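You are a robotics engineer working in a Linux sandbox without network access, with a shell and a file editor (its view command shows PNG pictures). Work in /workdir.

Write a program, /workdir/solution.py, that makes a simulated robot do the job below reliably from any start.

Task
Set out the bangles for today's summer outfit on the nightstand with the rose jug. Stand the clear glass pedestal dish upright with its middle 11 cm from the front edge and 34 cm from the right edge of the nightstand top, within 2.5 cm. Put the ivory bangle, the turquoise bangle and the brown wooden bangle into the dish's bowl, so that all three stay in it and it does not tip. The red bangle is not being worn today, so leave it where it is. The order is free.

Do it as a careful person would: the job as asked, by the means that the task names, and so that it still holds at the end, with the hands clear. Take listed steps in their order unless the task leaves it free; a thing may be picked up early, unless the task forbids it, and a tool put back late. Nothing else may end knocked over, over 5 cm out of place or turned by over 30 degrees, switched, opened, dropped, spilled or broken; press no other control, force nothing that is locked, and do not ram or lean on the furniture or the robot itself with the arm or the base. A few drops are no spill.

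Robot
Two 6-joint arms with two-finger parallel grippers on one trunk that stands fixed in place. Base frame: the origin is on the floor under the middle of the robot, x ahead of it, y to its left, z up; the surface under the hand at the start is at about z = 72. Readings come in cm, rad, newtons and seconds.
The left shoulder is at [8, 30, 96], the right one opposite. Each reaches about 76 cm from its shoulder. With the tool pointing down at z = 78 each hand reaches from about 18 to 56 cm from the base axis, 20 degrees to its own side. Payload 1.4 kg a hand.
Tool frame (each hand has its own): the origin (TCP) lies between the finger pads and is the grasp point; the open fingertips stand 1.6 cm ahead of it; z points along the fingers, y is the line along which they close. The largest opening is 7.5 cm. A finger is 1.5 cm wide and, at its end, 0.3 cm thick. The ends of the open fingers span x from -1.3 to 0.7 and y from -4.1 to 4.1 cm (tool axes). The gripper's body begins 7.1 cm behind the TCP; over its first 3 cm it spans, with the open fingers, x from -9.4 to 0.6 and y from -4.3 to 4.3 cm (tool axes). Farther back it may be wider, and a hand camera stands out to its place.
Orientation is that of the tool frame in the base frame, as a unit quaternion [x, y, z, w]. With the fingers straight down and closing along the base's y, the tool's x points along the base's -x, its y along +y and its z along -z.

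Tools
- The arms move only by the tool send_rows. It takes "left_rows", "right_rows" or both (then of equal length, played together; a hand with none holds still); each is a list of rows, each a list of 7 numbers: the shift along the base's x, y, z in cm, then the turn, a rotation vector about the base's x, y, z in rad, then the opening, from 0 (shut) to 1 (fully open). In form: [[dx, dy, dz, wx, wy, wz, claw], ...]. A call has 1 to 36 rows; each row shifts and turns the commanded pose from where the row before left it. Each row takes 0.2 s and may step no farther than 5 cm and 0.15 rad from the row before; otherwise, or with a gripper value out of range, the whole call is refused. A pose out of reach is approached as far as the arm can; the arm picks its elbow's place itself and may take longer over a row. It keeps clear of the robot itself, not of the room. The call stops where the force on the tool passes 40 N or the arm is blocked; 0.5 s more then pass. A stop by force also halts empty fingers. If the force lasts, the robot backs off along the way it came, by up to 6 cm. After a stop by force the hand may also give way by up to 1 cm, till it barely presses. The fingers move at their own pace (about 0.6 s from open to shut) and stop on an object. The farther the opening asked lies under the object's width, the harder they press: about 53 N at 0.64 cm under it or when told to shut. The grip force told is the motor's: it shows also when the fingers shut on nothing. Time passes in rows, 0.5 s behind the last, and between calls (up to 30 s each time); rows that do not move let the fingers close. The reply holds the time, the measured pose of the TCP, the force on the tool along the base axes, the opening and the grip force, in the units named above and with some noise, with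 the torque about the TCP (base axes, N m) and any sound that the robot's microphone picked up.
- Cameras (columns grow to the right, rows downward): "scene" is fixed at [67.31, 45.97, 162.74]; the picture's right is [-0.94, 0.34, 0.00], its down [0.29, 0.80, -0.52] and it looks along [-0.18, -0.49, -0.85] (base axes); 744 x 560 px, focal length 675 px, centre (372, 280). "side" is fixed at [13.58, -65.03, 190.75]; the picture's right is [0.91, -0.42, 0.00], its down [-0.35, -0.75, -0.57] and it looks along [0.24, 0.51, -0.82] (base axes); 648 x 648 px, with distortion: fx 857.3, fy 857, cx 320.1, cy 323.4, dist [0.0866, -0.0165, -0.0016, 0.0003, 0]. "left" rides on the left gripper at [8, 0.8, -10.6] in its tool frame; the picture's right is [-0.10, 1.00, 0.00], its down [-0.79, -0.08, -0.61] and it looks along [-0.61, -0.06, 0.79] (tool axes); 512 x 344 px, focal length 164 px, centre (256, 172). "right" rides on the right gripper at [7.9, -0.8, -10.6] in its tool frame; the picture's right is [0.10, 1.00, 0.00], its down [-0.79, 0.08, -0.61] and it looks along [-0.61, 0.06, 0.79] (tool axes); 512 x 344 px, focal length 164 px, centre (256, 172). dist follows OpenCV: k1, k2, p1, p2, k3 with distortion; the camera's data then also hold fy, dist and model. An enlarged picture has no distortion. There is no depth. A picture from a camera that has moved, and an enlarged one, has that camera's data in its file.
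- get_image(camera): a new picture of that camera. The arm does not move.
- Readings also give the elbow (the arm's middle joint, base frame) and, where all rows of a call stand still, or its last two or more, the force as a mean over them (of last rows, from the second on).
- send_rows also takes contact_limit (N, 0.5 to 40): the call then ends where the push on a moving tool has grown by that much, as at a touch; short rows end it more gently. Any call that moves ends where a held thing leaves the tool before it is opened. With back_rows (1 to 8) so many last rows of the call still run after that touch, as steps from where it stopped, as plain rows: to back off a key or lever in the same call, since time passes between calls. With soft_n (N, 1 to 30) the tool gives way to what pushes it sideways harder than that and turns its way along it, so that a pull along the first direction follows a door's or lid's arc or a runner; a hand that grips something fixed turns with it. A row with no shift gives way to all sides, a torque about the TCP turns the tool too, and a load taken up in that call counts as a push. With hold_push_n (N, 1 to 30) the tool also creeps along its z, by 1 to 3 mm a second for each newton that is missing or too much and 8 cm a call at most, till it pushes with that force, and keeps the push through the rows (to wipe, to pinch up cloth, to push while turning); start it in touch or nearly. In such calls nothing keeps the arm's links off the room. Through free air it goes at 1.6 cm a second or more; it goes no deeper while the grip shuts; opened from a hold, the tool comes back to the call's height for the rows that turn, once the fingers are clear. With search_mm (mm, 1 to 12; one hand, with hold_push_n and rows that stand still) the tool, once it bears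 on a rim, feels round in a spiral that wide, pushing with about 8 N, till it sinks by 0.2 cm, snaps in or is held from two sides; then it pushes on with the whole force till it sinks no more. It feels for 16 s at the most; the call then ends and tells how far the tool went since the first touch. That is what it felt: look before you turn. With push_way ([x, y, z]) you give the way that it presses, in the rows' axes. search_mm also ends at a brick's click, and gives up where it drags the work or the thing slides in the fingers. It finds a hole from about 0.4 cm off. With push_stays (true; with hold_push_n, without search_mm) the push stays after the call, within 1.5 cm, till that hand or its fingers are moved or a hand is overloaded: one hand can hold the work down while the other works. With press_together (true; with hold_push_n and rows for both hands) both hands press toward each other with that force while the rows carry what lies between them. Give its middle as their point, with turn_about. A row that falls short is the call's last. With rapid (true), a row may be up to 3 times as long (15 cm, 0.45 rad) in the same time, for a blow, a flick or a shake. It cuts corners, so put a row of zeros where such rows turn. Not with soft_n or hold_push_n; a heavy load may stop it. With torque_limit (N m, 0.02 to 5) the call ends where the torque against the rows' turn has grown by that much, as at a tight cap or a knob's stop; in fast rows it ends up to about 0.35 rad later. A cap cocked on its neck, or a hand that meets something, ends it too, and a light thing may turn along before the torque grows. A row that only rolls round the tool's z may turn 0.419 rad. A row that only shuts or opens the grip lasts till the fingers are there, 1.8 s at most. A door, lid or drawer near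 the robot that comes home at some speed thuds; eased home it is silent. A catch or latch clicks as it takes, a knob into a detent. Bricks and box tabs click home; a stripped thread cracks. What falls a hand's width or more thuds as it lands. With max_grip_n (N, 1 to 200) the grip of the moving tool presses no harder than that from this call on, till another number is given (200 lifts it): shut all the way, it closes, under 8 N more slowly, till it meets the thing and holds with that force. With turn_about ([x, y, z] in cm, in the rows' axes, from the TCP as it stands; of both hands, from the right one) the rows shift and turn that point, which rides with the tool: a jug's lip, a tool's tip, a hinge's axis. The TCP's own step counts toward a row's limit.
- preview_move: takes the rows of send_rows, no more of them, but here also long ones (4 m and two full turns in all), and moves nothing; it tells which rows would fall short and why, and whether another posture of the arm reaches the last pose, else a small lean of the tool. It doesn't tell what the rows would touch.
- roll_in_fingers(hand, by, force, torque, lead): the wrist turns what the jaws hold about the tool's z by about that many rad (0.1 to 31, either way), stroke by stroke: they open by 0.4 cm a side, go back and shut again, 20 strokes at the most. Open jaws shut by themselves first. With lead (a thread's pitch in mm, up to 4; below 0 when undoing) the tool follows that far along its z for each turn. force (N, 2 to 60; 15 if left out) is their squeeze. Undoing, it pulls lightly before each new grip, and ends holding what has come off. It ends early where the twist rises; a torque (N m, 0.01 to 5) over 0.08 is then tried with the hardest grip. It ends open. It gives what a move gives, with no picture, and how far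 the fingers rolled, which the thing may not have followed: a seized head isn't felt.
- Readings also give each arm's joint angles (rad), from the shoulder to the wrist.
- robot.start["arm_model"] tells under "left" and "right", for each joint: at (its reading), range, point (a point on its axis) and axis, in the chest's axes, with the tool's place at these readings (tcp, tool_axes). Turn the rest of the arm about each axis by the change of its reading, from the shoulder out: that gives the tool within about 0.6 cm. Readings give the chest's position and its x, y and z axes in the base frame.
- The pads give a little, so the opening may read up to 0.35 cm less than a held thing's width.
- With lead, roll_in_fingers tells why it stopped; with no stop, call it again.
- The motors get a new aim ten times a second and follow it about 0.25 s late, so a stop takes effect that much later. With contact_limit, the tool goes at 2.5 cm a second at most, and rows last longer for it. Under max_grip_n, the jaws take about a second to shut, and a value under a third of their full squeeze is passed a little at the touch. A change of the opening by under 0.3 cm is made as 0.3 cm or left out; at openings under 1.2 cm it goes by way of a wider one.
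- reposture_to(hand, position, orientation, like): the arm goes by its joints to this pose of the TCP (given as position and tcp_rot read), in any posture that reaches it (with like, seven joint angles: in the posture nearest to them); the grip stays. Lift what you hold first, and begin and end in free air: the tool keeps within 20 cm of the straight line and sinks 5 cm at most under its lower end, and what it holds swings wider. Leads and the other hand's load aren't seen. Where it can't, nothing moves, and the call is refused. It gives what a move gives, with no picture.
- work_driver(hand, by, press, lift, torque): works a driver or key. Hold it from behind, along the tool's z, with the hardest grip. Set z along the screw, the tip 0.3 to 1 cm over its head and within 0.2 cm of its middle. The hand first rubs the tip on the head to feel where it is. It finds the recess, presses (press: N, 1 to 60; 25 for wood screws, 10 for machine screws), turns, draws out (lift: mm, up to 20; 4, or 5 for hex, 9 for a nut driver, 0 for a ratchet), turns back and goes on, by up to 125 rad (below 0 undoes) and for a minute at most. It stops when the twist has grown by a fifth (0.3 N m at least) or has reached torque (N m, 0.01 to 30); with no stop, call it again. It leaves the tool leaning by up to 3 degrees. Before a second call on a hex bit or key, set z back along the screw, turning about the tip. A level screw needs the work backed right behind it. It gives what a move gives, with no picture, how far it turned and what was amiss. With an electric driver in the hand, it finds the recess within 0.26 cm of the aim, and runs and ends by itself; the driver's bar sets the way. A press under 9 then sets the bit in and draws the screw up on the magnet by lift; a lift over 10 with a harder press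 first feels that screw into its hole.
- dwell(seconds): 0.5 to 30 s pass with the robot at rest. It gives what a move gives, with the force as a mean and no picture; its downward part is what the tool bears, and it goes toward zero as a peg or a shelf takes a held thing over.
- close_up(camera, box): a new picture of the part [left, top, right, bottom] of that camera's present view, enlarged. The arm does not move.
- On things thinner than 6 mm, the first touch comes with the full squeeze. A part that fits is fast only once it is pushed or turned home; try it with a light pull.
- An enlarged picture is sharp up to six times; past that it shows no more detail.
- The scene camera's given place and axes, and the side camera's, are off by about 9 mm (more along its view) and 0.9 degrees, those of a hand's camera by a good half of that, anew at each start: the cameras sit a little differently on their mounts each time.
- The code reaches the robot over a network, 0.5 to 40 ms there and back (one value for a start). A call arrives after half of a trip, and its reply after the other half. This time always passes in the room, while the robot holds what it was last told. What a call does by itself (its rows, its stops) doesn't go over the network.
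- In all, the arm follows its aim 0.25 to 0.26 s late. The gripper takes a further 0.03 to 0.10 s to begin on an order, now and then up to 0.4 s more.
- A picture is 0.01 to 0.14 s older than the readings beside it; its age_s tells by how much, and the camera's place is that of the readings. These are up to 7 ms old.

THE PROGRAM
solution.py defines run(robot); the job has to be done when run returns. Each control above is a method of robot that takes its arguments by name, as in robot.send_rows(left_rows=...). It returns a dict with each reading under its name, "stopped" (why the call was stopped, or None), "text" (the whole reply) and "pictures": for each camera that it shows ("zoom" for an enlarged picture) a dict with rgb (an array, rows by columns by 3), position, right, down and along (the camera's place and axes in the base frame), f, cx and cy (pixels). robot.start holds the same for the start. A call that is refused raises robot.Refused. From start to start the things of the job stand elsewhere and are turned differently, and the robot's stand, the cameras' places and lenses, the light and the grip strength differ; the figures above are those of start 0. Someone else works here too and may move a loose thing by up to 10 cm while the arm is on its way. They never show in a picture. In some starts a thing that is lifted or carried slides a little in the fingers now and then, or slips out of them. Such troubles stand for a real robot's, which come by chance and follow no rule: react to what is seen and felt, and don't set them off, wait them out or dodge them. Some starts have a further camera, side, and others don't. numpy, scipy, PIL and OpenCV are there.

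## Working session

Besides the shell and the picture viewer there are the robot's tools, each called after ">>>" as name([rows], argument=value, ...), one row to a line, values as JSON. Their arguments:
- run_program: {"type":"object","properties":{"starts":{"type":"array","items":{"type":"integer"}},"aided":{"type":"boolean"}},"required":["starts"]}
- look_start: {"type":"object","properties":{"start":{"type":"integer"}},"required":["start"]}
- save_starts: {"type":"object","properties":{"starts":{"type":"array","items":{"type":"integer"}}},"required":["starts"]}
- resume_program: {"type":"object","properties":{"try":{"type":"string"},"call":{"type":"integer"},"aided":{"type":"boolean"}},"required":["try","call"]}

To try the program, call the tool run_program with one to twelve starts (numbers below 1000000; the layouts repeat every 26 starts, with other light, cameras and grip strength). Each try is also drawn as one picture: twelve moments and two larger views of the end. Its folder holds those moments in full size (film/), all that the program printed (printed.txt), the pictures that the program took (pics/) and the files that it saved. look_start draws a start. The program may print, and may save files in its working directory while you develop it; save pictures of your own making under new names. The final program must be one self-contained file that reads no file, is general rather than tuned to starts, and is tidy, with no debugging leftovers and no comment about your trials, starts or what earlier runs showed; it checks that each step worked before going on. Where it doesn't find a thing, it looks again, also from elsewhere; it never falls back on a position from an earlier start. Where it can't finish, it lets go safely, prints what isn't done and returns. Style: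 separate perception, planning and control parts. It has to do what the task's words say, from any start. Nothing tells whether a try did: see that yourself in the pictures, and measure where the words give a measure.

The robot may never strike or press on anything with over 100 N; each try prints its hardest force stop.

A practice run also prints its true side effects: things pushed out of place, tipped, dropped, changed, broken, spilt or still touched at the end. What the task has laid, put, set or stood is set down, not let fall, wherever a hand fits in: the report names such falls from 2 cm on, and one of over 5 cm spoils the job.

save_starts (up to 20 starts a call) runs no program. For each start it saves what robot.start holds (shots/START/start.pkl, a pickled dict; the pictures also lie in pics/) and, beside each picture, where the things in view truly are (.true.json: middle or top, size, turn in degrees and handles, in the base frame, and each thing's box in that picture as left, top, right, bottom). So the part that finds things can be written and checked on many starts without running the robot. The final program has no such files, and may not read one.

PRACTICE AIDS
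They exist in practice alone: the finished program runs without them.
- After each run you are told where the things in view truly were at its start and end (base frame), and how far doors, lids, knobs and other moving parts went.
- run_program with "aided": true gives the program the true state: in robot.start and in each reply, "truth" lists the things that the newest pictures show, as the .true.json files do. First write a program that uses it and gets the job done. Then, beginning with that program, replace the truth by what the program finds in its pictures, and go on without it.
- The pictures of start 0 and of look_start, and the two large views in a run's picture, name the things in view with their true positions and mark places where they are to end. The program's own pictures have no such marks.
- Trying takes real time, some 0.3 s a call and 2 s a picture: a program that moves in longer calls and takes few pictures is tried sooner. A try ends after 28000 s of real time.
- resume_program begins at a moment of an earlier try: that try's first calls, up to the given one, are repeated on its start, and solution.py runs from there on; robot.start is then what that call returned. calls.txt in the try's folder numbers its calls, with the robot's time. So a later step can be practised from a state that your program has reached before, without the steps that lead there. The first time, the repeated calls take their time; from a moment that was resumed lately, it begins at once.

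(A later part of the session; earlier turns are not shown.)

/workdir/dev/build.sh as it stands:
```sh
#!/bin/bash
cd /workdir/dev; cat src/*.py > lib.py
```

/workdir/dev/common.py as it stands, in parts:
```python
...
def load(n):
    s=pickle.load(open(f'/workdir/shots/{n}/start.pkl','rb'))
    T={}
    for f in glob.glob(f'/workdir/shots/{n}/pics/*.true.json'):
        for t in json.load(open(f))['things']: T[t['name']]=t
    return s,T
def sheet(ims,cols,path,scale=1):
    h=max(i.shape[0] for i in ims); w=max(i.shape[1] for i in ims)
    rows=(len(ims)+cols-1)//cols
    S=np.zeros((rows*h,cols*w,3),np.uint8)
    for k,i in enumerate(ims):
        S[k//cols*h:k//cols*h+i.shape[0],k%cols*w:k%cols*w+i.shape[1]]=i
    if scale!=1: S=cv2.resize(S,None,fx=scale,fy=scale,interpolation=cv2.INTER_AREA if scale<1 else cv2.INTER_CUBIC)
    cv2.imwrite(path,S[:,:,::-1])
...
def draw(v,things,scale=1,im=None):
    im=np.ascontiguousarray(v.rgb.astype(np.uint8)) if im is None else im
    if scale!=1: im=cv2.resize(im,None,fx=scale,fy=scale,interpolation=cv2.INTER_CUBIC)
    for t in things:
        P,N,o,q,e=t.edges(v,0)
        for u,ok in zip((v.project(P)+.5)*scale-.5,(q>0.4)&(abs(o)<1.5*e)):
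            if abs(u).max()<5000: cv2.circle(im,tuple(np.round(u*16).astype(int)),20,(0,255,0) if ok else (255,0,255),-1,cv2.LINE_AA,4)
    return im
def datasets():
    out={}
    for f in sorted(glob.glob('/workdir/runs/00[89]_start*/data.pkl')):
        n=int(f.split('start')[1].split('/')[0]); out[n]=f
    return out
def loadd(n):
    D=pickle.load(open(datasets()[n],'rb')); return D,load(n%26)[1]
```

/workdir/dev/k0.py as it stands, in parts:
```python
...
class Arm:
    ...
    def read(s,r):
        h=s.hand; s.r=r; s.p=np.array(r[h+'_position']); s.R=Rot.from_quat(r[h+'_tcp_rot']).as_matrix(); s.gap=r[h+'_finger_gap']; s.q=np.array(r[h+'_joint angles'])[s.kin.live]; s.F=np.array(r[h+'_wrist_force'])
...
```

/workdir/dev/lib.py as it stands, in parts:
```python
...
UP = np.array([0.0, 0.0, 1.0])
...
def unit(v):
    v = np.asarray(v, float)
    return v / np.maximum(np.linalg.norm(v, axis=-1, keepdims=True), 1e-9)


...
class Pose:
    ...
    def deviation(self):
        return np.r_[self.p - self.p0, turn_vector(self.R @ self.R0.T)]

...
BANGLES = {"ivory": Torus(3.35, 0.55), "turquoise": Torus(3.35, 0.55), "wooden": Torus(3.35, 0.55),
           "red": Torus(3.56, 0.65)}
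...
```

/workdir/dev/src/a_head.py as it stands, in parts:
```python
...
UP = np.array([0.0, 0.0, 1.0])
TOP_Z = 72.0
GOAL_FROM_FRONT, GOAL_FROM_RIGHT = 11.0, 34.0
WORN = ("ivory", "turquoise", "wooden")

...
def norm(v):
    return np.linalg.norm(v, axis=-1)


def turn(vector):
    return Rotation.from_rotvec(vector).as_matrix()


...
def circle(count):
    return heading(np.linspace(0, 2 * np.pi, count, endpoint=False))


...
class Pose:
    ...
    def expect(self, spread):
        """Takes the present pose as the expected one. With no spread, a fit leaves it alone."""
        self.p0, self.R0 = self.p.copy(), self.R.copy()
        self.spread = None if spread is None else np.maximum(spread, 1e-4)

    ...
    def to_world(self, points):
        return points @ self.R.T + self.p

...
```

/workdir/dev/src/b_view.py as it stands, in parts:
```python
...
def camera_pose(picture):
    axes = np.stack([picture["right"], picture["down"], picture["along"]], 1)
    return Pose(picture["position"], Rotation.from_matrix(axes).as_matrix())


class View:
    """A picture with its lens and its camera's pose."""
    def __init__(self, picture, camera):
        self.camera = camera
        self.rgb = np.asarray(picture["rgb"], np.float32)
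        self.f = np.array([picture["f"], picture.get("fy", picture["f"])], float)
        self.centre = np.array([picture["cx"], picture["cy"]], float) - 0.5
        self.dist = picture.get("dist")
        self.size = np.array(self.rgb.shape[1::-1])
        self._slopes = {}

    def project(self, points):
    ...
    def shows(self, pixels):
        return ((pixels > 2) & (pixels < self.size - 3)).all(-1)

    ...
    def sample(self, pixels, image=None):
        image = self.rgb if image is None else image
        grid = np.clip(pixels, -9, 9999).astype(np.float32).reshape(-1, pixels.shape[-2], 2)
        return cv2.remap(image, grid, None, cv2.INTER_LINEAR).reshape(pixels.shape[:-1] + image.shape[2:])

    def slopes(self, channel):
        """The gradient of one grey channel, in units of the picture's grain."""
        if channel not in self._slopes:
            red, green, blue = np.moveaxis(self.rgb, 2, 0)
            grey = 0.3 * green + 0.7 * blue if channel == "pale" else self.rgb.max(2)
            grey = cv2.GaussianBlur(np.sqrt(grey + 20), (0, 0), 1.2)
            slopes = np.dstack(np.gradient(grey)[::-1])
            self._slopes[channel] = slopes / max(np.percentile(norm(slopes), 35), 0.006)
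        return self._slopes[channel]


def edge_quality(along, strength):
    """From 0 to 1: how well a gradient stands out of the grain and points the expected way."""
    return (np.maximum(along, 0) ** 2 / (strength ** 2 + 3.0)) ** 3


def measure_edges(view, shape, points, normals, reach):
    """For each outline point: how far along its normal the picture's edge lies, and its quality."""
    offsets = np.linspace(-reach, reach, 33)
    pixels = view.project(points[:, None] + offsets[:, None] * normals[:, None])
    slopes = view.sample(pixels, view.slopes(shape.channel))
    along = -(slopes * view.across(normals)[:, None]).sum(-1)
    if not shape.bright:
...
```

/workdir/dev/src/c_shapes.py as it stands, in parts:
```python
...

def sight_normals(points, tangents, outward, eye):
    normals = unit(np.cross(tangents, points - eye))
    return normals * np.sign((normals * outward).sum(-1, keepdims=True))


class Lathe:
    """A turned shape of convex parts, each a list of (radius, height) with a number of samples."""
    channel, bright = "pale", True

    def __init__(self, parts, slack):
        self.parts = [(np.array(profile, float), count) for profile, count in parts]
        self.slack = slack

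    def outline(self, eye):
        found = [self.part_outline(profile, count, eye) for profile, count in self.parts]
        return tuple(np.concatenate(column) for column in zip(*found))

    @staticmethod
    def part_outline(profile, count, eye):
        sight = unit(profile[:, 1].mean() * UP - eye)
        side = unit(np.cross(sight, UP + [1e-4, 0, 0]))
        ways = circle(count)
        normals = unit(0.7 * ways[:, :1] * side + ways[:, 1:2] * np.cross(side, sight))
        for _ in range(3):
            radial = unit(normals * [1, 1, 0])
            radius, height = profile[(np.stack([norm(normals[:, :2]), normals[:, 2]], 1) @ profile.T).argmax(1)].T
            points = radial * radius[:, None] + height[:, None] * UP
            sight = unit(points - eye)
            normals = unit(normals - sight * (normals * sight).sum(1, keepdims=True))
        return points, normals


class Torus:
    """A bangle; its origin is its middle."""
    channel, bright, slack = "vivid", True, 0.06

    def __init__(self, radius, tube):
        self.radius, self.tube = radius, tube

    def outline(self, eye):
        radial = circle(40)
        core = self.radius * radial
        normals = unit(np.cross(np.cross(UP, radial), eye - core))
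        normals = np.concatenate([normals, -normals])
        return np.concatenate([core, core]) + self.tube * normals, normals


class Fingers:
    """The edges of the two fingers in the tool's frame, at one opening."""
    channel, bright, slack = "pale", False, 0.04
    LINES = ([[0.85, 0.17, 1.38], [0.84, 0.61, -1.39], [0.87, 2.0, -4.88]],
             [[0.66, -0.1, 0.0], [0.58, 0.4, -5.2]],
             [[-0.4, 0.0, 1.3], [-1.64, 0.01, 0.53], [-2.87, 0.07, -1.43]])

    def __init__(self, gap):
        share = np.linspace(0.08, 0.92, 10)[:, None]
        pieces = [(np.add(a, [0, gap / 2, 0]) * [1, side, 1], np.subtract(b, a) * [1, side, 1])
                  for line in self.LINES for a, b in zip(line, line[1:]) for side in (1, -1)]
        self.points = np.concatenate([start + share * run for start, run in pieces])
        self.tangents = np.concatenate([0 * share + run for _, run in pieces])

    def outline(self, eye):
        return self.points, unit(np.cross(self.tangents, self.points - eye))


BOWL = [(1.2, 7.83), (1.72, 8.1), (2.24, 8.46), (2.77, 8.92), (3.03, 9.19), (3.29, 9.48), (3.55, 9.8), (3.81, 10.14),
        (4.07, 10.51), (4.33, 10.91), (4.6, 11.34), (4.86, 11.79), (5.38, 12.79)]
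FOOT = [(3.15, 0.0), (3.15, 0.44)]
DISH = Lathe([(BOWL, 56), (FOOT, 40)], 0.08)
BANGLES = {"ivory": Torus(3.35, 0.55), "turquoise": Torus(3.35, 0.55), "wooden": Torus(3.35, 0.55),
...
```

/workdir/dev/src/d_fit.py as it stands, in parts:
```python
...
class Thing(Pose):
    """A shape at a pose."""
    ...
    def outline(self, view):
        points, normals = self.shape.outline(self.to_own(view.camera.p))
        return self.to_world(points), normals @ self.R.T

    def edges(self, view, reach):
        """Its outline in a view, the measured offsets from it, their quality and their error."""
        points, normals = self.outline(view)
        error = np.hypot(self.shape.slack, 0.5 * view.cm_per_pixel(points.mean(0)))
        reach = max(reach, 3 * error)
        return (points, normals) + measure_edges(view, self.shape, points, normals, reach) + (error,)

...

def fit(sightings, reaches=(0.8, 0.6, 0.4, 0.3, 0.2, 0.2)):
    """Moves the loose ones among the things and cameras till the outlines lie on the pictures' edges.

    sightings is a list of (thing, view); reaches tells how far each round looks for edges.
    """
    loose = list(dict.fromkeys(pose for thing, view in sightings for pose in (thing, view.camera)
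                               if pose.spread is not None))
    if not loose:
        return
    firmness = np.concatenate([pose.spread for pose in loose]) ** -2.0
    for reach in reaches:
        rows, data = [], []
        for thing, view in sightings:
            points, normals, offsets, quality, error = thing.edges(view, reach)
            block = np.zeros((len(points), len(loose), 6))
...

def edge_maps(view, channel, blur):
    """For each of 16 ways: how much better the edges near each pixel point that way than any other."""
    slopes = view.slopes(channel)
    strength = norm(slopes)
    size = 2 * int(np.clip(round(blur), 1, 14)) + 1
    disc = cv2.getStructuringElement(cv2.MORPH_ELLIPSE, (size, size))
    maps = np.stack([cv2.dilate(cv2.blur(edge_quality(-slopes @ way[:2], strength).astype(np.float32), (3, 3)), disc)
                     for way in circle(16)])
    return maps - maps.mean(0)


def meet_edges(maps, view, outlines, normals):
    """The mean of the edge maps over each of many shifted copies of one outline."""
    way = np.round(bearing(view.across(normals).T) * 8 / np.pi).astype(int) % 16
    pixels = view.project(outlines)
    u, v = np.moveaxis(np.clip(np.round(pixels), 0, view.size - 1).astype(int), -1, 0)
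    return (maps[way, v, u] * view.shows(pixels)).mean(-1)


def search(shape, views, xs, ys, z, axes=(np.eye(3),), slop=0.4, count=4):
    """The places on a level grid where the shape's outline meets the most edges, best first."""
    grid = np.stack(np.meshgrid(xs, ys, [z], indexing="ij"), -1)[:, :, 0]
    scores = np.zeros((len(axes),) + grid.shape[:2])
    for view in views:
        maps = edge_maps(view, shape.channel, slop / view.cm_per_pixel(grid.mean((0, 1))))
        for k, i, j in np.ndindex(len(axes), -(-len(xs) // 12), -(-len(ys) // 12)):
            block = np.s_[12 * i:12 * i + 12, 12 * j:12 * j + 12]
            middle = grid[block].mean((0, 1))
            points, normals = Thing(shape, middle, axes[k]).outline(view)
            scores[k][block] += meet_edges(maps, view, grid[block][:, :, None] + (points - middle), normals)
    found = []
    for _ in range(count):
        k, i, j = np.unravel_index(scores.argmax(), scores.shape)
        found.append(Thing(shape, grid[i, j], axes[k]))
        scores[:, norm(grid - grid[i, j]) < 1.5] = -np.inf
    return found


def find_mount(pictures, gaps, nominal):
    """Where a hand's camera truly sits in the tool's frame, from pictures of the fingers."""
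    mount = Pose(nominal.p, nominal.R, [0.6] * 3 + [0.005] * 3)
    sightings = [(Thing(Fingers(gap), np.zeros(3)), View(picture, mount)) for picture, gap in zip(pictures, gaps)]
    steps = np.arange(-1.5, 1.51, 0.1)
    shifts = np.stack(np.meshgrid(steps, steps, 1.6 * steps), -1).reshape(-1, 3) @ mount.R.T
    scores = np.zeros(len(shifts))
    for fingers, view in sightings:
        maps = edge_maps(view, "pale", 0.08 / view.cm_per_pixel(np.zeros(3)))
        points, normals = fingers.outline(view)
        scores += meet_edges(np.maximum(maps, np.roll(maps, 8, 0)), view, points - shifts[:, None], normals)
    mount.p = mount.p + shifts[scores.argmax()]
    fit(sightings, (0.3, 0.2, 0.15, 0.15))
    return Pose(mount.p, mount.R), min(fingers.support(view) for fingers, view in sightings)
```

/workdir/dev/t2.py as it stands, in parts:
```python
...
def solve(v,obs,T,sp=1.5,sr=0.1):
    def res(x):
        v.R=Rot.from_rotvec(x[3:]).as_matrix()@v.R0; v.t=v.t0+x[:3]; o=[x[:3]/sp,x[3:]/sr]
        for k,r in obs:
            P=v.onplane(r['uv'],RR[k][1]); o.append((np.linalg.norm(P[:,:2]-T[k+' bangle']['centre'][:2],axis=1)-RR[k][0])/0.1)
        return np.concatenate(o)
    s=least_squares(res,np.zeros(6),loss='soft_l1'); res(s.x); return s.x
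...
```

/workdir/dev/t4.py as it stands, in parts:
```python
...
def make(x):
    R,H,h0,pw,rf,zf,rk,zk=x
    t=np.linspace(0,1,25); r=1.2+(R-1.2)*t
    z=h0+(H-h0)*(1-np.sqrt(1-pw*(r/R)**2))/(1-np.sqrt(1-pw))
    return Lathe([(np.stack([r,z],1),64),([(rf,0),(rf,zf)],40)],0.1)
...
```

View /workdir/view/a.png

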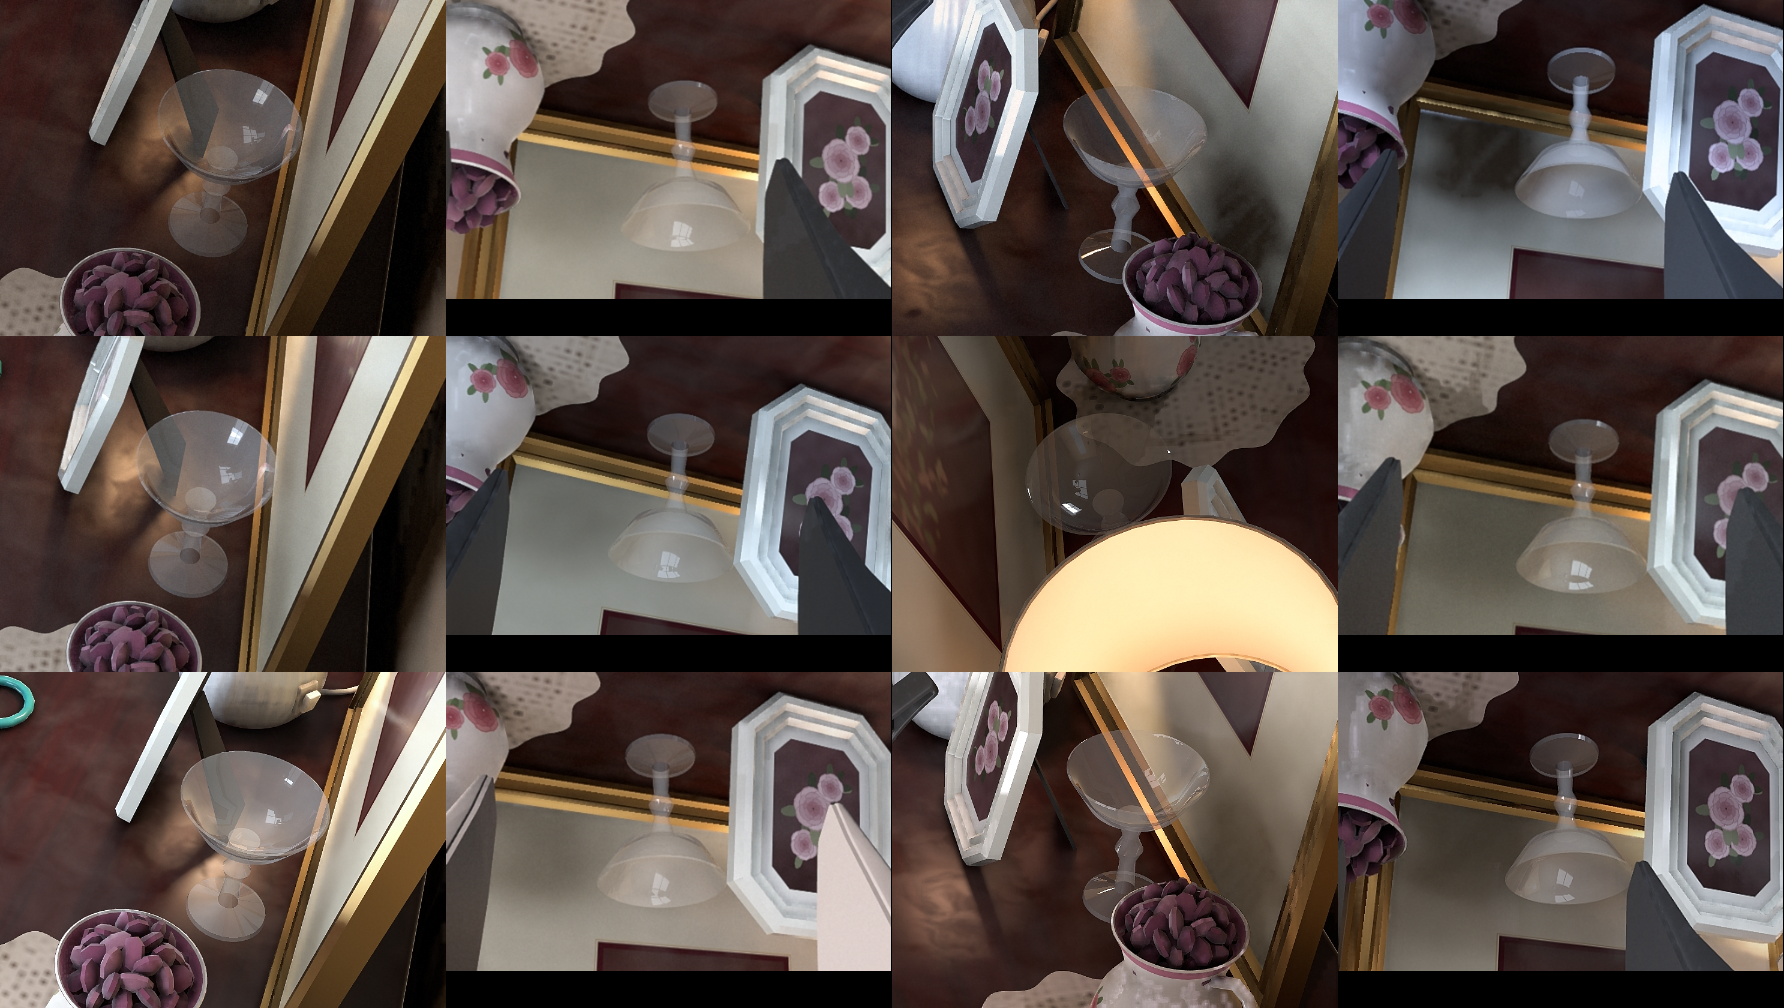

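```bash
cd /workdir/dev; cat > src/e_survey.py <<'EOF'
def align(view, things, span):
    """Turns a view's camera, by up to span each way, till the things' outlines meet the most edges."""
    camera = view.camera
    steps = np.linspace(-span, span, 13)
    vectors = np.stack(np.meshgrid(steps, steps, steps[::2]), -1).reshape(-1, 3) @ camera.R.T
    turns, scores = turn(vectors), -0.5 * (norm(vectors) / span) ** 2
    for thing in things:
        points, normals = thing.outline(view)
        maps = view.edge_maps(thing.shape.channel, 0.7 * (steps[1] - steps[0]) * view.f[0])
        scores += len(points) * meet_edges(maps, view, (points - camera.p) @ turns + camera.p, normals)
    camera.R = turns[scores.argmax()] @ camera.R


def colour_of(bangle, view):
    """The name of the bangle whose colour shows on this outline."""
    pixels = view.project(bangle.to_world(bangle.shape.radius * circle(40)))
    red, green, blue = np.median(view.sample(pixels)[view.shows(pixels)], 0) + 1
    if green > 1.25 * red:
        return "turquoise"
    if min(red, green, blue) > 0.68 * max(red, green, blue):
        return "ivory"
    return "wooden" if green - blue > 0.18 * (red - min(green, blue)) else "red"


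def spot_bangles(view):
    """The bangles that one view shows on the top, by name."""
    found = {}
    for ring in search(BANGLES["ivory"], [view], np.arange(24, 80, 0.4), np.arange(-52, 52, 0.4), LYING_Z, count=7):
        place = ring.p
        ring.expect([1.5] * 3 + [0.06] * 3)
        fit([(ring, view)], (0.6, 0.4, 0.3, 0.2), cameras=False)
        support = ring.support(view)
        if support > 0.2:
            name = colour_of(ring, view)
            if support > found.get(name, (0, None))[0]:
                found[name] = support, place
    return found
EOF
python - <<'EOF'
import re
s=open('src/d_fit.py').read()
a=s.index('def edge_maps'); b=s.index('def meet_edges')
s=s[:a]+s[b:]
s=s.replace('edge_maps(view, shape.channel,','view.edge_maps(shape.channel,').replace('edge_maps(view, "pale",','view.edge_maps("pale",')
s=s.replace('0.2, 0.2)):','0.2, 0.2), cameras=True):').replace('''for pose in (thing, view.camera)
                               if pose.spread is not None))''','''for pose in (thing, view.camera)[:1 + cameras]
                               if pose.spread is not None))''')
open('src/d_fit.py','w').write(s)
s=open('src/b_view.py').read()
s=s.replace('''        return self._slopes[channel]
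''','''        return self._slopes[channel]

    def edge_maps(self, channel, blur):
        """For each of 16 ways: how much better the edges near each pixel point that way than any other."""
        size = 2 * int(np.clip(round(blur), 1, 14)) + 1
        if (channel, size) not in self._maps:
            slopes = self.slopes(channel)
            strength = norm(slopes)
            disc = cv2.getStructuringElement(cv2.MORPH_ELLIPSE, (size, size))
            qualities = (edge_quality(-slopes @ way[:2].astype(np.float32), strength) for way in circle(16))
            maps = np.stack([cv2.dilate(cv2.blur(quality, (3, 3)), disc) for quality in qualities])
            self._maps[channel, size] = maps - maps.mean(0)
        return self._maps[channel, size]
''').replace("self._slopes = {}","self._slopes, self._maps = {}, {}")
open('src/b_view.py','w').write(s)
s=open('src/a_head.py').read()
s=s.replace("TOP_Z = 72.0\n","TOP_Z = 72.0\nLYING_Z = TOP_Z + 0.55\n")
open('src/a_head.py','w').write(s)
EOF
./build.sh; cat > t8.py <<'EOF'
from common import *; from lib import *; import time,sys
def allviews(D):
    V={}
    for tag,P in (('start',D['start']['pictures']),('ahead',D['ahead']),('across',D['across'])):
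        for c,p in P.items():
            cam=camera_pose(p); cam.expect([.8]*3+[.05]*3 if c in('left','right') else [.6]*3+[.01]*3); V[tag+'_'+c]=View(p,cam)
    return V
def tr(T,name): return np.array(T[name+' bangle']['centre'])
if __name__=='__main__':
  for n in datasets():
    D,T=loadd(n); t=time.time(); out=[]
    for k,v in allviews(D).items():
        f=spot_bangles(v)
        out.append(k[1]+k.split('_')[1][:2]+':'+''.join((nm[0] if norm(p-tr(T,nm))<5 else nm[0].upper()+'!')+str(int(s*10)) for nm,(s,p) in f.items()))
    print(n,round(time.time()-t,1),' '.join(out))
EOF
python t8.py
```

```text
0 3.4 tsc:t7i7r8w6 tri:i9r9t7 tle:t9i9w5 tsi:w7r7t7i6 hsc:w7i7t7r8 hri:i9r9t8w8 hle:t9I!8w6R!6 hsi:r9w7i5 cle:t8w6I!3 cri:r9i9
1 3.4 tsc:r8i7t6w4 tri:i9r8t7 tle:t6w5I!2 tsi:r8t7w7I!2 hsc:w6r8i7t6 hri:i9r9T!8W!6 hle:w6t7R!7I!8 hsi:i8r8t7w7 cle:w6t7I!2 cri:i9r9W!2
2 3.5 tsc:i7r8w5 tri:i9r8t7 tle:t7w6i4 tsi:w7r7i6 hsc:w6i7r8 hri:i9r9w8t7 hle:i9t8r8w4 hsi:i9r8 cle:w8t8I!2 cri:i9r9W!2
14 3.4 tsc:r9w6i5t4 tri:r8i9t2 tle:t8w5i5 tsi:t6r8i7w4 hsc:r9i7 hri:t8w8i6r3 hle:i9r8t7w4 hsi:r8w6t7i7 cle:t9w8i8r8 cri:i9r8t9w7
29 3.4 tsc:r8w7t7i4 tri:i9r8t5 tle:w8t8I!5 tsi:w8r8t8i8 hsc:i8r8w7t7 hri:i9t9r8w8 hle:t9I!8w6R!6 hsi:w8t8r4 cle:w8t7I!2 cri:i9r9t6
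30 3.4 tsc:i8r8t8w7 tri:i9r8t2 tle:t8w5I!2 tsi:i8r9t8w7 hsc:i8r8t8 hri:t8i7w7r2 hle:t8i9r8w5 hsi:i8r9t8 cle:w6t6I!2R!2 cri:r8i9t9
31 3.4 tsc:r8w9t5i4 tri:r9i9t8w5 tle:t8w6 tsi:i8r8w4 hsc:r8i9t8w9 hri:i9r9w8t8 hle:t9i9r7w5 hsi:w7i8t8r8 cle:t7w7I!2 cri:r9i9W!2
32 3.4 tsc:r8i8t7w4 tri:i9t8r8W!3 tle:t8w7I!2 tsi:t7w8r7I!2 hsc:r9w7i8t7 hri:i9t8w9r8 hle:t9i9r8w5 hsi:i8r8t7w8 cle:w8r7t5 cri:i9r8
33 3.3 tsc:r9w6i6t4 tri:i9r8t8W!4 tle:t8w6 tsi:i8r8w7t5 hsc:r9i8t7w6 hri:i9t8W!8r8 hle:t8i9r8w5 hsi:i8r9t7w4 cle:w8t5 cri:i9r8W!2
34 3.3 tsc:r8i8t7w6 tri:r9i8t7W!2 tle:t8w7i7 tsi:i8r9w7 hsc:r8i8t5w5 hri:i8t6w6r5 hle:t8i9r8 hsi:i8r8t4 cle:w8t7r5i5 cri:i9r9w6
35 3.3 tsc:r8i9w5t4 tri:i9r9t7 tle:t9w7I!5 tsi:r7i9w8 hsc:r8i9t6w4 hri:i9r9T!7W!6 hle:T!9w7I!8R!5 hsi:r7i9w6t5 cle:w8t6I!2 cri:r9i9
36 3.4 tsc:i7w6t6 tri:i9r9t2W!3 tle:t8i8r7w5 tsi:i8r8w7t6 hsc:r8i7w6t6 hri:r9i9t8w8 hle:t9i9r8w6 hsi:i8r8w6t7 cle:t9w6i3 cri:r9i8
37 3.4 tsc:r8t8w7i6 tri:i9r9t8 tle:w7t7I!2 tsi:i8r8w7t5 hsc:r8i8t8w7 hri:i9t8r9w8 hle:t7i8w6r8 hsi:i8r8t3 cle:w8t6i3 cri:r9i9W!2
38 3.4 tsc:w7i8r8t8 tri:i9r9t8 tle:i8t6w5r3 tsi:t7w8i5 hsc:w7i8r8t8 hri:i9r9t9W!8 hle:t8i8r7w5 hsi:i8r8t7w8 cle:t9i8w5r5 cri:r8i9
39 3.4 tsc:r7w6t5i4 tri:r9i9t4 tle:i8r7w5t4 tsi:t8w8r7i6 hsc:r8i9t8w7 hri:r9i9W!7T!7 hle:i9t8r8w6 hsi:t8w7i9r7 cle:t9w8I!2 cri:r9i8
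```

```bash
cd /workdir/dev; python - <<'EOF'
s=open('src/c_shapes.py').read()
a=s.index('def sight_normals'); b=s.index('class Lathe')
s=s[:a]+'''def strokes(starts, ends, count):
    """Points spread along straight lines, and the lines' directions there."""
    starts, runs = np.asarray(starts, float), np.subtract(ends, starts)
    share = ((np.arange(count) + 0.5) / count)[:, None, None]
    return (starts + share * runs).reshape(-1, 3), np.tile(runs, (count, 1))


def sight_normals(points, tangents, toward, eye):
    normals = unit(np.cross(tangents, points - eye))
    return normals * np.sign((normals * toward).sum(-1, keepdims=True))


'''+s[b:]
a=s.index('class Fingers')
s=s[:a]+'''class Corner:
    """The front and the right edge of the nightstand's top; they run along its y and its x."""
    channel, bright, slack = "pale", True, 0.15

    def outline(self, eye):
        front, along_front = strokes([[0, 2, 0]], [[0, 66, 0]], 48)
        right, along_right = strokes([[2, 0, 0]], [[36, 0, 0]], 32)
        points = np.concatenate([front, right])
        return points, sight_normals(points, np.concatenate([along_front, along_right]), points - [20, 30, 0], eye) * -1


class PhotoFrame:
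    """An octagonal frame that leans back; its x points back from the middle of its lower front edge."""
    channel, bright, slack = "pale", True, 0.15
    P = dict(lean=0.21, w=7.25, h=19.2, c=3.4, t=1.3, iw=4.4, ib=2.9, ic=2.0, id=0.8)

    def __init__(self, **P):
        P = {**self.P, **P}
        self.lean = turn([0, P["lean"], 0])
        self.slab = np.concatenate([self.octagon(d, P["w"], 0, P["h"], P["c"]) for d in (0, P["t"])])
        self.window = self.octagon(P["id"], P["iw"], P["ib"], P["h"] - P["ib"], P["ic"])

    def octagon(self, depth, half, low, high, cut):
        side = [(half - cut, low), (half, low + cut), (half, high - cut), (half - cut, high)]
        corners = side + [(-y, z) for y, z in side[::-1]]
        return np.array([(depth, y, z) for y, z in corners]) @ self.lean.T + 0.27 * UP

    def outline(self, eye):
        middle = self.slab.mean(0)
        side = unit(np.cross(middle - eye, UP))
        sights = unit(self.slab - eye) @ np.stack([side, np.cross(unit(middle - eye), side)], 1)
        rim = self.slab[cv2.convexHull(sights.astype(np.float32), returnPoints=False).ravel()]
        loops = [(rim, 1)] + [(self.window, -1)] * bool(unit(eye - middle) @ self.lean[:, 0] < -0.35)
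        found = []
        for loop, way in loops:
            points, tangents = strokes(loop, np.roll(loop, 1, 0), 5)
            found.append((points, sight_normals(points, tangents, way * (points - loop.mean(0)), eye)))
        return tuple(np.concatenate(column) for column in zip(*found))


'''+s[a:]
s=s.replace('''        share = np.linspace(0.08, 0.92, 10)[:, None]
        pieces = [(np.add(a, [0, gap / 2, 0]) * [1, side, 1], np.subtract(b, a) * [1, side, 1])
                  for line in self.LINES for a, b in zip(line, line[1:]) for side in (1, -1)]
        self.points = np.concatenate([start + share * run for start, run in pieces])
        self.tangents = np.concatenate([0 * share + run for _, run in pieces])
''','''        pieces = np.array([pair for line in self.LINES for pair in zip(line, line[1:])]) + [0, gap / 2, 0]
        pieces = np.concatenate([pieces, pieces * [1, -1, 1]])
        self.points, self.tangents = strokes(pieces[:, 0], pieces[:, 1], 10)
''')
s=s.replace("points - [20, 30, 0], eye) * -1","[20, 30, 0] - points, eye)")
s+='''CORNER, PHOTO_FRAME = Corner(), PhotoFrame()
JUG = Lathe([([(3.3, 0), (4.9, 2.5), (5.5, 5.2), (5.2, 7.5), (4.0, 10)], 40), ([(4.4, 13.9)], 24)], 0.2)
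LAMP = Lathe([([(4.0, 0), (6.2, 3.5), (7.0, 7.5), (6.2, 11.5), (3.0, 15)], 40), ([(8.75, 17), (7.5, 34.8)], 48)], 0.2)


'''
open('src/c_shapes.py','w').write(s)
EOF
./build.sh; cat > t9.py <<'EOF'
from t8 import *
def truthmap(T):
    top=np.array(T['right nightstand top']['top']); M={}
    for nm in BANGLES:
        p=tr(T,nm); p[2]=72.62 if nm=='red' else 72.53; M[nm]=Thing(BANGLES[nm],p)
    M['top']=Thing(CORNER,top+[-9,-37,0]); M['dish']=Thing(DISH,top+[23,-6,0])
    M['frame']=Thing(PHOTO_FRAME,top+[11.9,4.0,0],turn([0,0,np.radians(-3)]))
    M['jug']=Thing(JUG,top+[19.5,-25,0]); M['lamp']=Thing(LAMP,top+[17.8,21.4,0])
    return M
def anchored(n):
    D,T=loadd(n); V=allviews(D); M=truthmap(T); A=[M[k] for k in (*BANGLES,'top','dish')]
    for k,v in V.items():
        align(v,A,0.12 if v.f[0]<300 else 0.04)
        S=[(t,v) for t in A]
        if k.startswith('ahead') and 'dishzoom' in D:
            z=View(D['dishzoom'][k[6:]],v.camera); fit(S); S+=[(M['dish'],z)]; V=dict(V); V['zoom_'+k[6:]]=z
        fit(S)
    return V,M
if __name__=='__main__':
    R={}
    for n in datasets():
        V,M=anchored(n)
        for v in V.values(): v._maps={}
        R[n]=(V,M)
        print(n,' '.join(f"{k[1]+k.split('_')[1][:2]}:{np.degrees(norm(v.camera.deviation()[3:])):.1f}/{norm(v.camera.deviation()[:3]):.1f}/{M['top'].support(v):.1f}" for k,v in V.items() if k[0]!='z'))
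    pickle.dump(R,open('anch.pkl','wb'))
    V,M=R[31]
    sheet([draw(V[k],M.values(),2 if V[k].f[0]<300 else 1.2) for k in ('ahead_left','ahead_right','across_right','ahead_scene')],2,'/workdir/view/a.png')
EOF
python t9.py
```

```text
0 tsc:0.8/0.7/0.5 tri:1.8/0.8/0.5 tle:5.6/1.3/0.3 tsi:0.2/1.0/0.5 hsc:0.7/0.6/0.6 hri:1.9/0.6/0.4 hle:5.6/1.4/0.4 hsi:0.2/1.0/0.4 cle:4.9/1.1/0.4 cri:1.8/1.0/0.7
1 tsc:0.7/1.2/0.5 tri:2.9/0.5/0.3 tle:3.8/1.3/0.1 tsi:0.5/0.6/0.5 hsc:0.8/1.3/0.6 hri:3.5/0.9/0.4 hle:4.3/1.0/0.2 hsi:0.5/0.6/0.6 cle:3.7/0.8/0.2 cri:3.2/0.6/0.7
2 tsc:1.9/0.7/0.6 tri:3.3/1.2/0.5 tle:4.7/0.7/0.2 tsi:0.5/0.5/0.4 hsc:1.8/0.7/0.7 hri:2.6/1.3/0.4 hle:4.2/0.6/0.4 hsi:0.5/0.4/0.4 cle:3.9/0.6/0.4 cri:3.2/0.9/0.7
14 tsc:1.0/1.0/0.4 tri:2.7/1.2/0.5 tle:2.1/1.4/0.3 tsi:0.5/0.7/0.4 hsc:0.9/1.1/0.4 hri:2.2/1.5/0.2 hle:1.9/1.2/0.4 hsi:0.5/0.7/0.4 cle:1.8/1.3/0.5 cri:2.1/1.4/0.7
29 tsc:0.3/0.9/0.2 tri:3.1/0.9/0.5 tle:3.9/0.9/0.3 tsi:0.2/0.4/0.4 hsc:0.4/1.1/0.4 hri:2.7/0.9/0.4 hle:4.7/1.3/0.4 hsi:0.2/0.5/0.3 cle:2.9/0.9/0.2 cri:3.6/0.7/0.7
30 tsc:1.4/1.1/0.2 tri:4.2/1.5/0.3 tle:4.8/2.5/0.2 tsi:0.5/0.2/0.2 hsc:1.5/1.3/0.2 hri:4.1/1.9/0.2 hle:3.2/1.1/0.4 hsi:0.6/0.1/0.2 cle:3.0/0.9/0.5 cri:4.7/2.1/0.6
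31 tsc:0.9/0.3/0.2 tri:1.8/1.3/0.3 tle:3.1/1.2/0.2 tsi:1.0/0.7/0.4 hsc:1.0/0.5/0.4 hri:2.0/1.3/0.3 hle:2.9/0.9/0.4 hsi:1.0/0.7/0.6 cle:3.6/0.5/0.6 cri:1.9/1.3/0.8
32 tsc:0.4/1.4/0.5 tri:3.2/0.9/0.2 tle:5.1/1.4/0.2 tsi:0.3/0.4/0.6 hsc:0.5/1.5/0.6 hri:3.4/0.6/0.3 hle:5.2/1.4/0.5 hsi:0.3/0.3/0.6 cle:5.9/1.7/0.5 cri:4.0/1.0/0.7
33 tsc:0.6/0.9/0.2 tri:4.6/0.5/0.2 tle:2.0/0.9/0.2 tsi:0.6/0.8/0.0 hsc:0.6/1.0/0.5 hri:3.6/0.6/0.3 hle:2.2/0.5/0.4 hsi:0.6/0.8/0.0 cle:2.3/0.7/0.5 cri:4.6/0.9/0.6
34 tsc:0.6/0.5/0.1 tri:2.9/1.2/0.5 tle:1.8/0.4/0.3 tsi:0.3/0.4/0.1 hsc:0.6/0.4/0.1 hri:2.5/1.3/0.3 hle:1.8/0.9/0.4 hsi:0.2/0.4/0.1 cle:2.3/0.6/0.5 cri:3.1/1.4/0.7
35 tsc:1.1/1.0/0.0 tri:4.2/1.5/0.4 tle:3.2/1.3/0.2 tsi:0.6/0.6/0.1 hsc:1.1/1.3/0.0 hri:4.6/1.1/0.3 hle:3.7/1.5/0.4 hsi:0.5/0.7/0.1 cle:3.3/0.6/0.3 cri:4.4/1.5/0.5
36 tsc:0.6/1.4/0.4 tri:2.9/0.1/0.4 tle:2.7/0.7/0.4 tsi:0.8/1.9/0.6 hsc:0.7/1.4/0.5 hri:3.0/0.4/0.4 hle:1.9/0.7/0.3 hsi:0.8/1.8/0.6 cle:2.1/0.6/0.4 cri:3.5/0.7/0.6
37 tsc:1.2/2.0/0.3 tri:1.0/0.5/0.4 tle:0.8/0.7/0.2 tsi:0.3/1.1/0.3 hsc:1.3/2.0/0.5 hri:1.1/0.7/0.3 hle:1.8/0.8/0.5 hsi:0.2/1.2/0.3 cle:1.2/0.4/0.5 cri:0.9/0.6/0.7
38 tsc:1.0/1.6/0.4 tri:3.1/0.9/0.3 tle:2.4/1.6/0.2 tsi:0.4/0.4/0.6 hsc:1.0/1.9/0.5 hri:3.4/1.1/0.3 hle:2.8/1.7/0.3 hsi:0.4/0.3/0.7 cle:3.3/1.9/0.4 cri:2.4/0.4/0.7
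39 tsc:1.3/1.0/0.2 tri:4.2/0.5/0.4 tle:4.8/1.3/0.4 tsi:1.1/0.5/0.4 hsc:1.3/1.0/0.5 hri:3.7/1.0/0.4 hle:4.4/1.2/0.4 hsi:1.0/0.6/0.5 cle:3.6/1.0/0.3 cri:3.7/1.0/0.7
```

View /workdir/view/a.png

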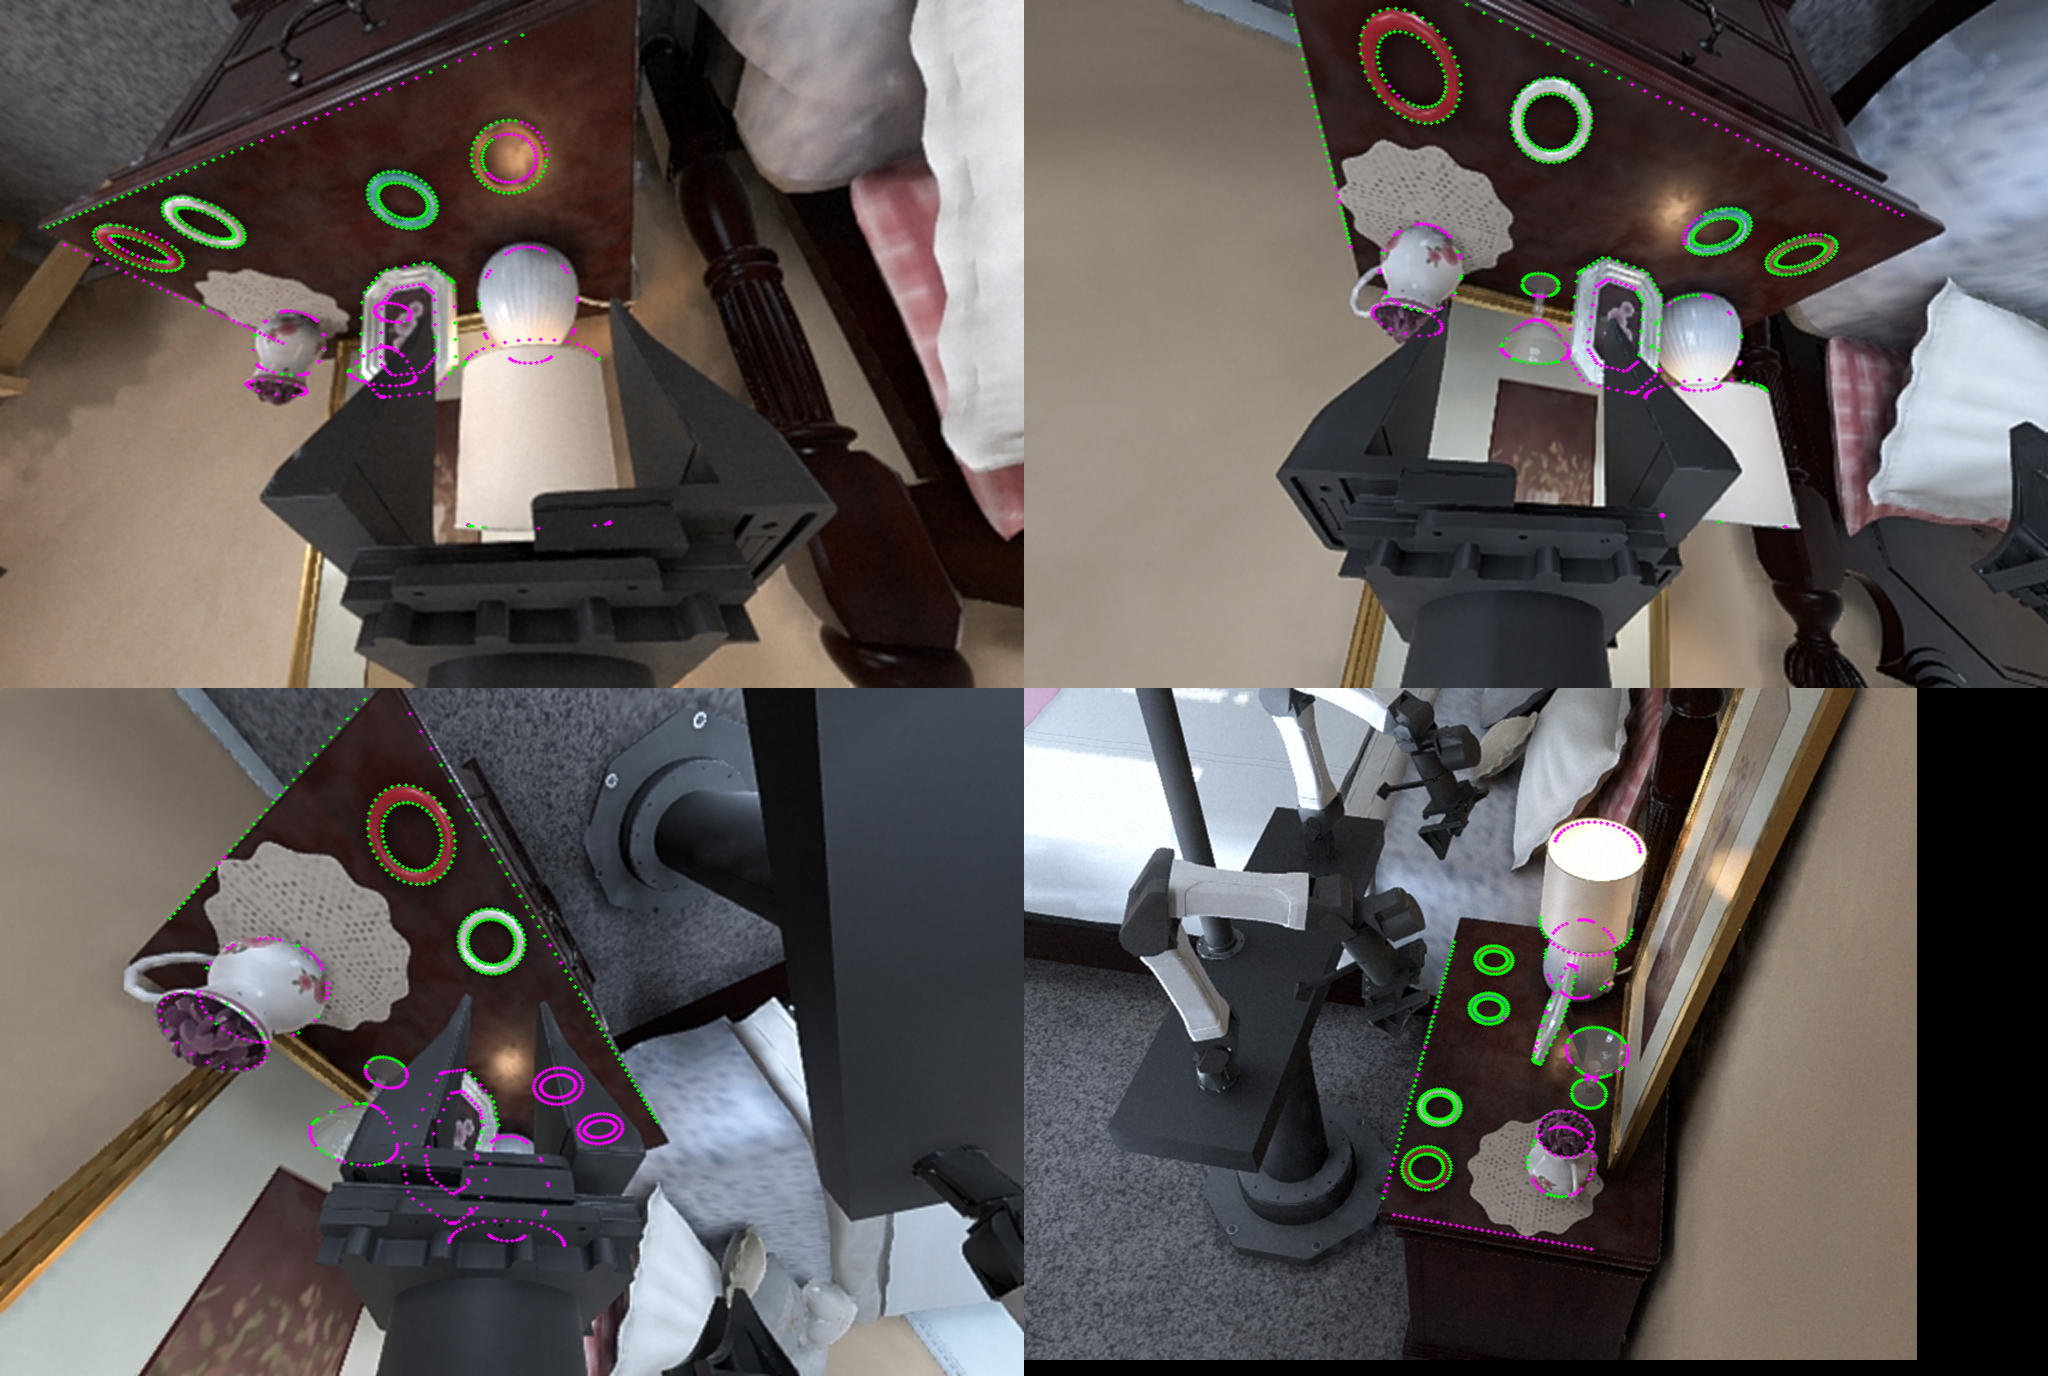

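```bash
cd /workdir/dev; python - <<'EOF'
s=open('src/c_shapes.py').read()
a=s.index('class Lathe'); b=s.index('class Torus')
s=s[:a]+'''def lathe(profile):
    """The corners of a turned body, from its (radius, height) pairs."""
    return np.concatenate([radius * circle(48) + height * UP for radius, height in profile])


def octagon(depth, half, low, high, cut):
    """The corners of an octagon in a photo frame that leans back, along x."""
    side = [(half - cut, low), (half, low + cut), (half, high - cut), (half - cut, high)]
    corners = [(depth, way * y, z) for y, z in side for way in (1, -1)]
    return np.array(corners) @ turn([0, FRAME_LEAN, 0]).T + 0.27 * UP


class Solid:
    """A shape of convex parts: their corners, how many outline points, and 1 if bright or -1 if dark."""
    channel, bright = "pale", True

    def __init__(self, slack, *parts):
        self.slack, self.parts = slack, parts

    def outline(self, eye):
        return tuple(map(np.concatenate, zip(*(self.part_outline(eye, *part) for part in self.parts))))

    @staticmethod
    def part_outline(eye, corners, count, shade):
        middle = corners.mean(0)
        sight = unit(middle - eye)
        side = unit(np.cross(sight, UP + [1e-3, 0, 0]))
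        seen = (corners - eye) @ np.stack([side, np.cross(sight, side), sight], 1)
        flat = seen[:, :2] / np.maximum(seen[:, 2:], 0.5)
        loop = cv2.convexHull(flat.astype(np.float32), returnPoints=False).ravel()
        loop = np.r_[loop, loop[0]]
        lengths = np.r_[0, np.cumsum(norm(np.diff(flat[loop], axis=0)))]
        at = np.interp((np.arange(count) + 0.5) / count * lengths[-1], lengths, np.arange(len(loop)))
        starts = corners[loop[at.astype(int)]]
        runs = corners[loop[at.astype(int) + 1]] - starts
        points = starts + runs * (at % 1)[:, None]
        return points, sight_normals(points, runs, shade * (points - middle), eye)


'''+s[b:]
a=s.index('class PhotoFrame'); b=s.index('class Fingers')
s=s[:a]+s[b:]
s=s.replace("DISH = Lathe([(BOWL, 56), (FOOT, 40)], 0.08)","DISH = Solid(0.08, (lathe(BOWL), 56, 1), (lathe(FOOT), 40, 1))")
a=s.index('CORNER, PHOTO')
s=s[:a]+'''CORNER = Corner()
FRAME_LEAN = 0.21
PHOTO_FRAME = Solid(0.15, (np.concatenate([octagon(d, 7.25, 0, 19.2, 3.4) for d in (0, 1.3)]), 48, 1),
                    (octagon(0.8, 4.4, 2.9, 16.3, 2.0), 24, -1))
JUG = Solid(0.2, (lathe([(3.3, 0), (4.9, 2.5), (5.5, 5.2), (5.2, 7.5), (4.0, 10)]), 40, 1), (lathe([(4.2, 13.7)]), 24, -1))
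LAMP = Solid(0.2, (lathe([(4.0, 0), (6.2, 3.5), (7.0, 7.5), (6.2, 11.5), (3.0, 15)]), 40, 1), (lathe([(8.75, 17), (7.5, 34.8)]), 48, 1))


'''
open('src/c_shapes.py','w').write(s)
EOF
./build.sh; python t9.py >/dev/null; cat > t10.py <<'EOF'
from t9 import *; import lib
from scipy.optimize import minimize
R=pickle.load(open('anch.pkl','rb'))
def tune(name,make,x0,keys,ns):
    x=np.array(x0,float)
    for reach,sg in ((1.5,0.7),(0.8,0.35),(0.5,0.2),(0.4,0.15)):
        # linearised refit by finite differences on measured edges
        for it in range(3):
            A=[];b=[];w=[]
            shapes=[make(x)]+[make(x+0.03*e) for e in np.eye(len(x))]
            for n in ns:
                V,M=R[n]; top=M['top'].p+[9,37,0]
                for k,v in V.items():
                    if not any(k.endswith(q) for q in keys): continue
                    th=[Thing(s,top+p,Rm) for s,p,Rm in shapes]
                    P,N,o,q,e=th[0].edges(v,reach)
                    J=np.stack([((t.outline(v)[0]-P)*N).sum(1)/0.03 for t in th[1:]],1)
                    A.append(np.clip(J,-30,30));b.append(o);w.append(q)
            A=np.concatenate(A);b=np.concatenate(b);w=np.concatenate(w); d=np.zeros(len(x))
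            for _ in range(3):
                ww=w/(1+((b-A@d)/sg)**2)**2
                d=np.linalg.solve((A.T*ww)@A+10*np.eye(len(x)),(A.T*ww)@b)
            x+=d
        print(name,x,round(ww.mean(),3))
    return x
def frame(x):
    lib.FRAME_LEAN=x[3]/10
    return Solid(0.15,(np.concatenate([octagon(d,x[4],0,x[5],x[6]) for d in (0,x[7])]),48,1),(octagon(x[8],x[9],x[10],x[5]-x[10],x[11]),24,-1)),np.array([x[0],x[1],0]),turn([0,0,x[2]/10])
def jug(x):
    return Solid(0.2,(lathe(list(zip(x[2:7],(0.3,2.5,4.5,6.5,8.5)))),40,1),(lathe([(x[7],x[8])]),24,-1)),np.array([x[0],x[1],0]),np.eye(3)
def lamp(x):
    return Solid(0.2,(lathe(list(zip(x[2:8],(0.2,2.5,5.5,8.5,11.5,14.5)))),40,1),(lathe([(x[8],x[9]),(x[10],34.8)]),48,1)),np.array([x[0],x[1],0]),np.eye(3)
ns=list(R)[3:13]
K=('left','right','scene','side')
tune('frame',frame,[11.9,4,-0.52,2.1,7.25,19.2,3.4,1.3,0.8,4.4,2.9,2.0],K,ns)
tune('jug',jug,[19.5,-25,3.5,4.9,5.5,5.3,4.6,4.2,13.7],K,ns)
tune('lamp',lamp,[17.8,21.4,4.5,6,7,7,6.2,3.8,8.75,18,8.3],K,ns)
EOF
time python t10.py
```

```text
frame [11.93  4.17 -0.53  2.07  7.23 18.9   3.46  1.33  0.66  3.9   3.46  1.54] 0.521
frame [11.97  4.18 -0.55  2.06  7.23 18.93  3.42  1.36  0.62  3.9   3.47  1.53] 0.448
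frame [12.02  4.18 -0.54  2.06  7.25 18.92  3.4   1.3   0.56  3.91  3.46  1.53] 0.374
frame [12.05  4.17 -0.53  2.08  7.27 18.93  3.4   1.25  0.52  3.91  3.46  1.53] 0.335
jug [ 19.51 -25.03   2.77   4.63   5.57   5.29   4.1    4.4   14.01] 0.382
jug [ 19.52 -25.03   2.76   4.73   5.68   5.27   4.13   4.41  14.02] 0.316
jug [ 19.52 -25.03   2.78   4.77   5.68   5.25   4.15   4.42  14.01] 0.251
jug [ 19.52 -25.03   2.79   4.82   5.68   5.25   4.16   4.42  14.01] 0.216
lamp [17.78 21.42  5.13  6.85  7.27  6.73  5.41  2.85  8.73 17.63  8.28] 0.308
lamp [17.8  21.43  5.14  6.85  7.25  6.73  5.42  2.84  8.72 17.6   8.27] 0.237
lamp [17.82 21.44  5.15  6.86  7.25  6.73  5.42  2.87  8.7  17.56  8.25] 0.171
lamp [17.83 21.44  5.15  6.86  7.25  6.73  5.42  2.91  8.69 17.54  8.23] 0.138
real	0m20.346s
user	0m19.746s
sys	0m0.693s
```

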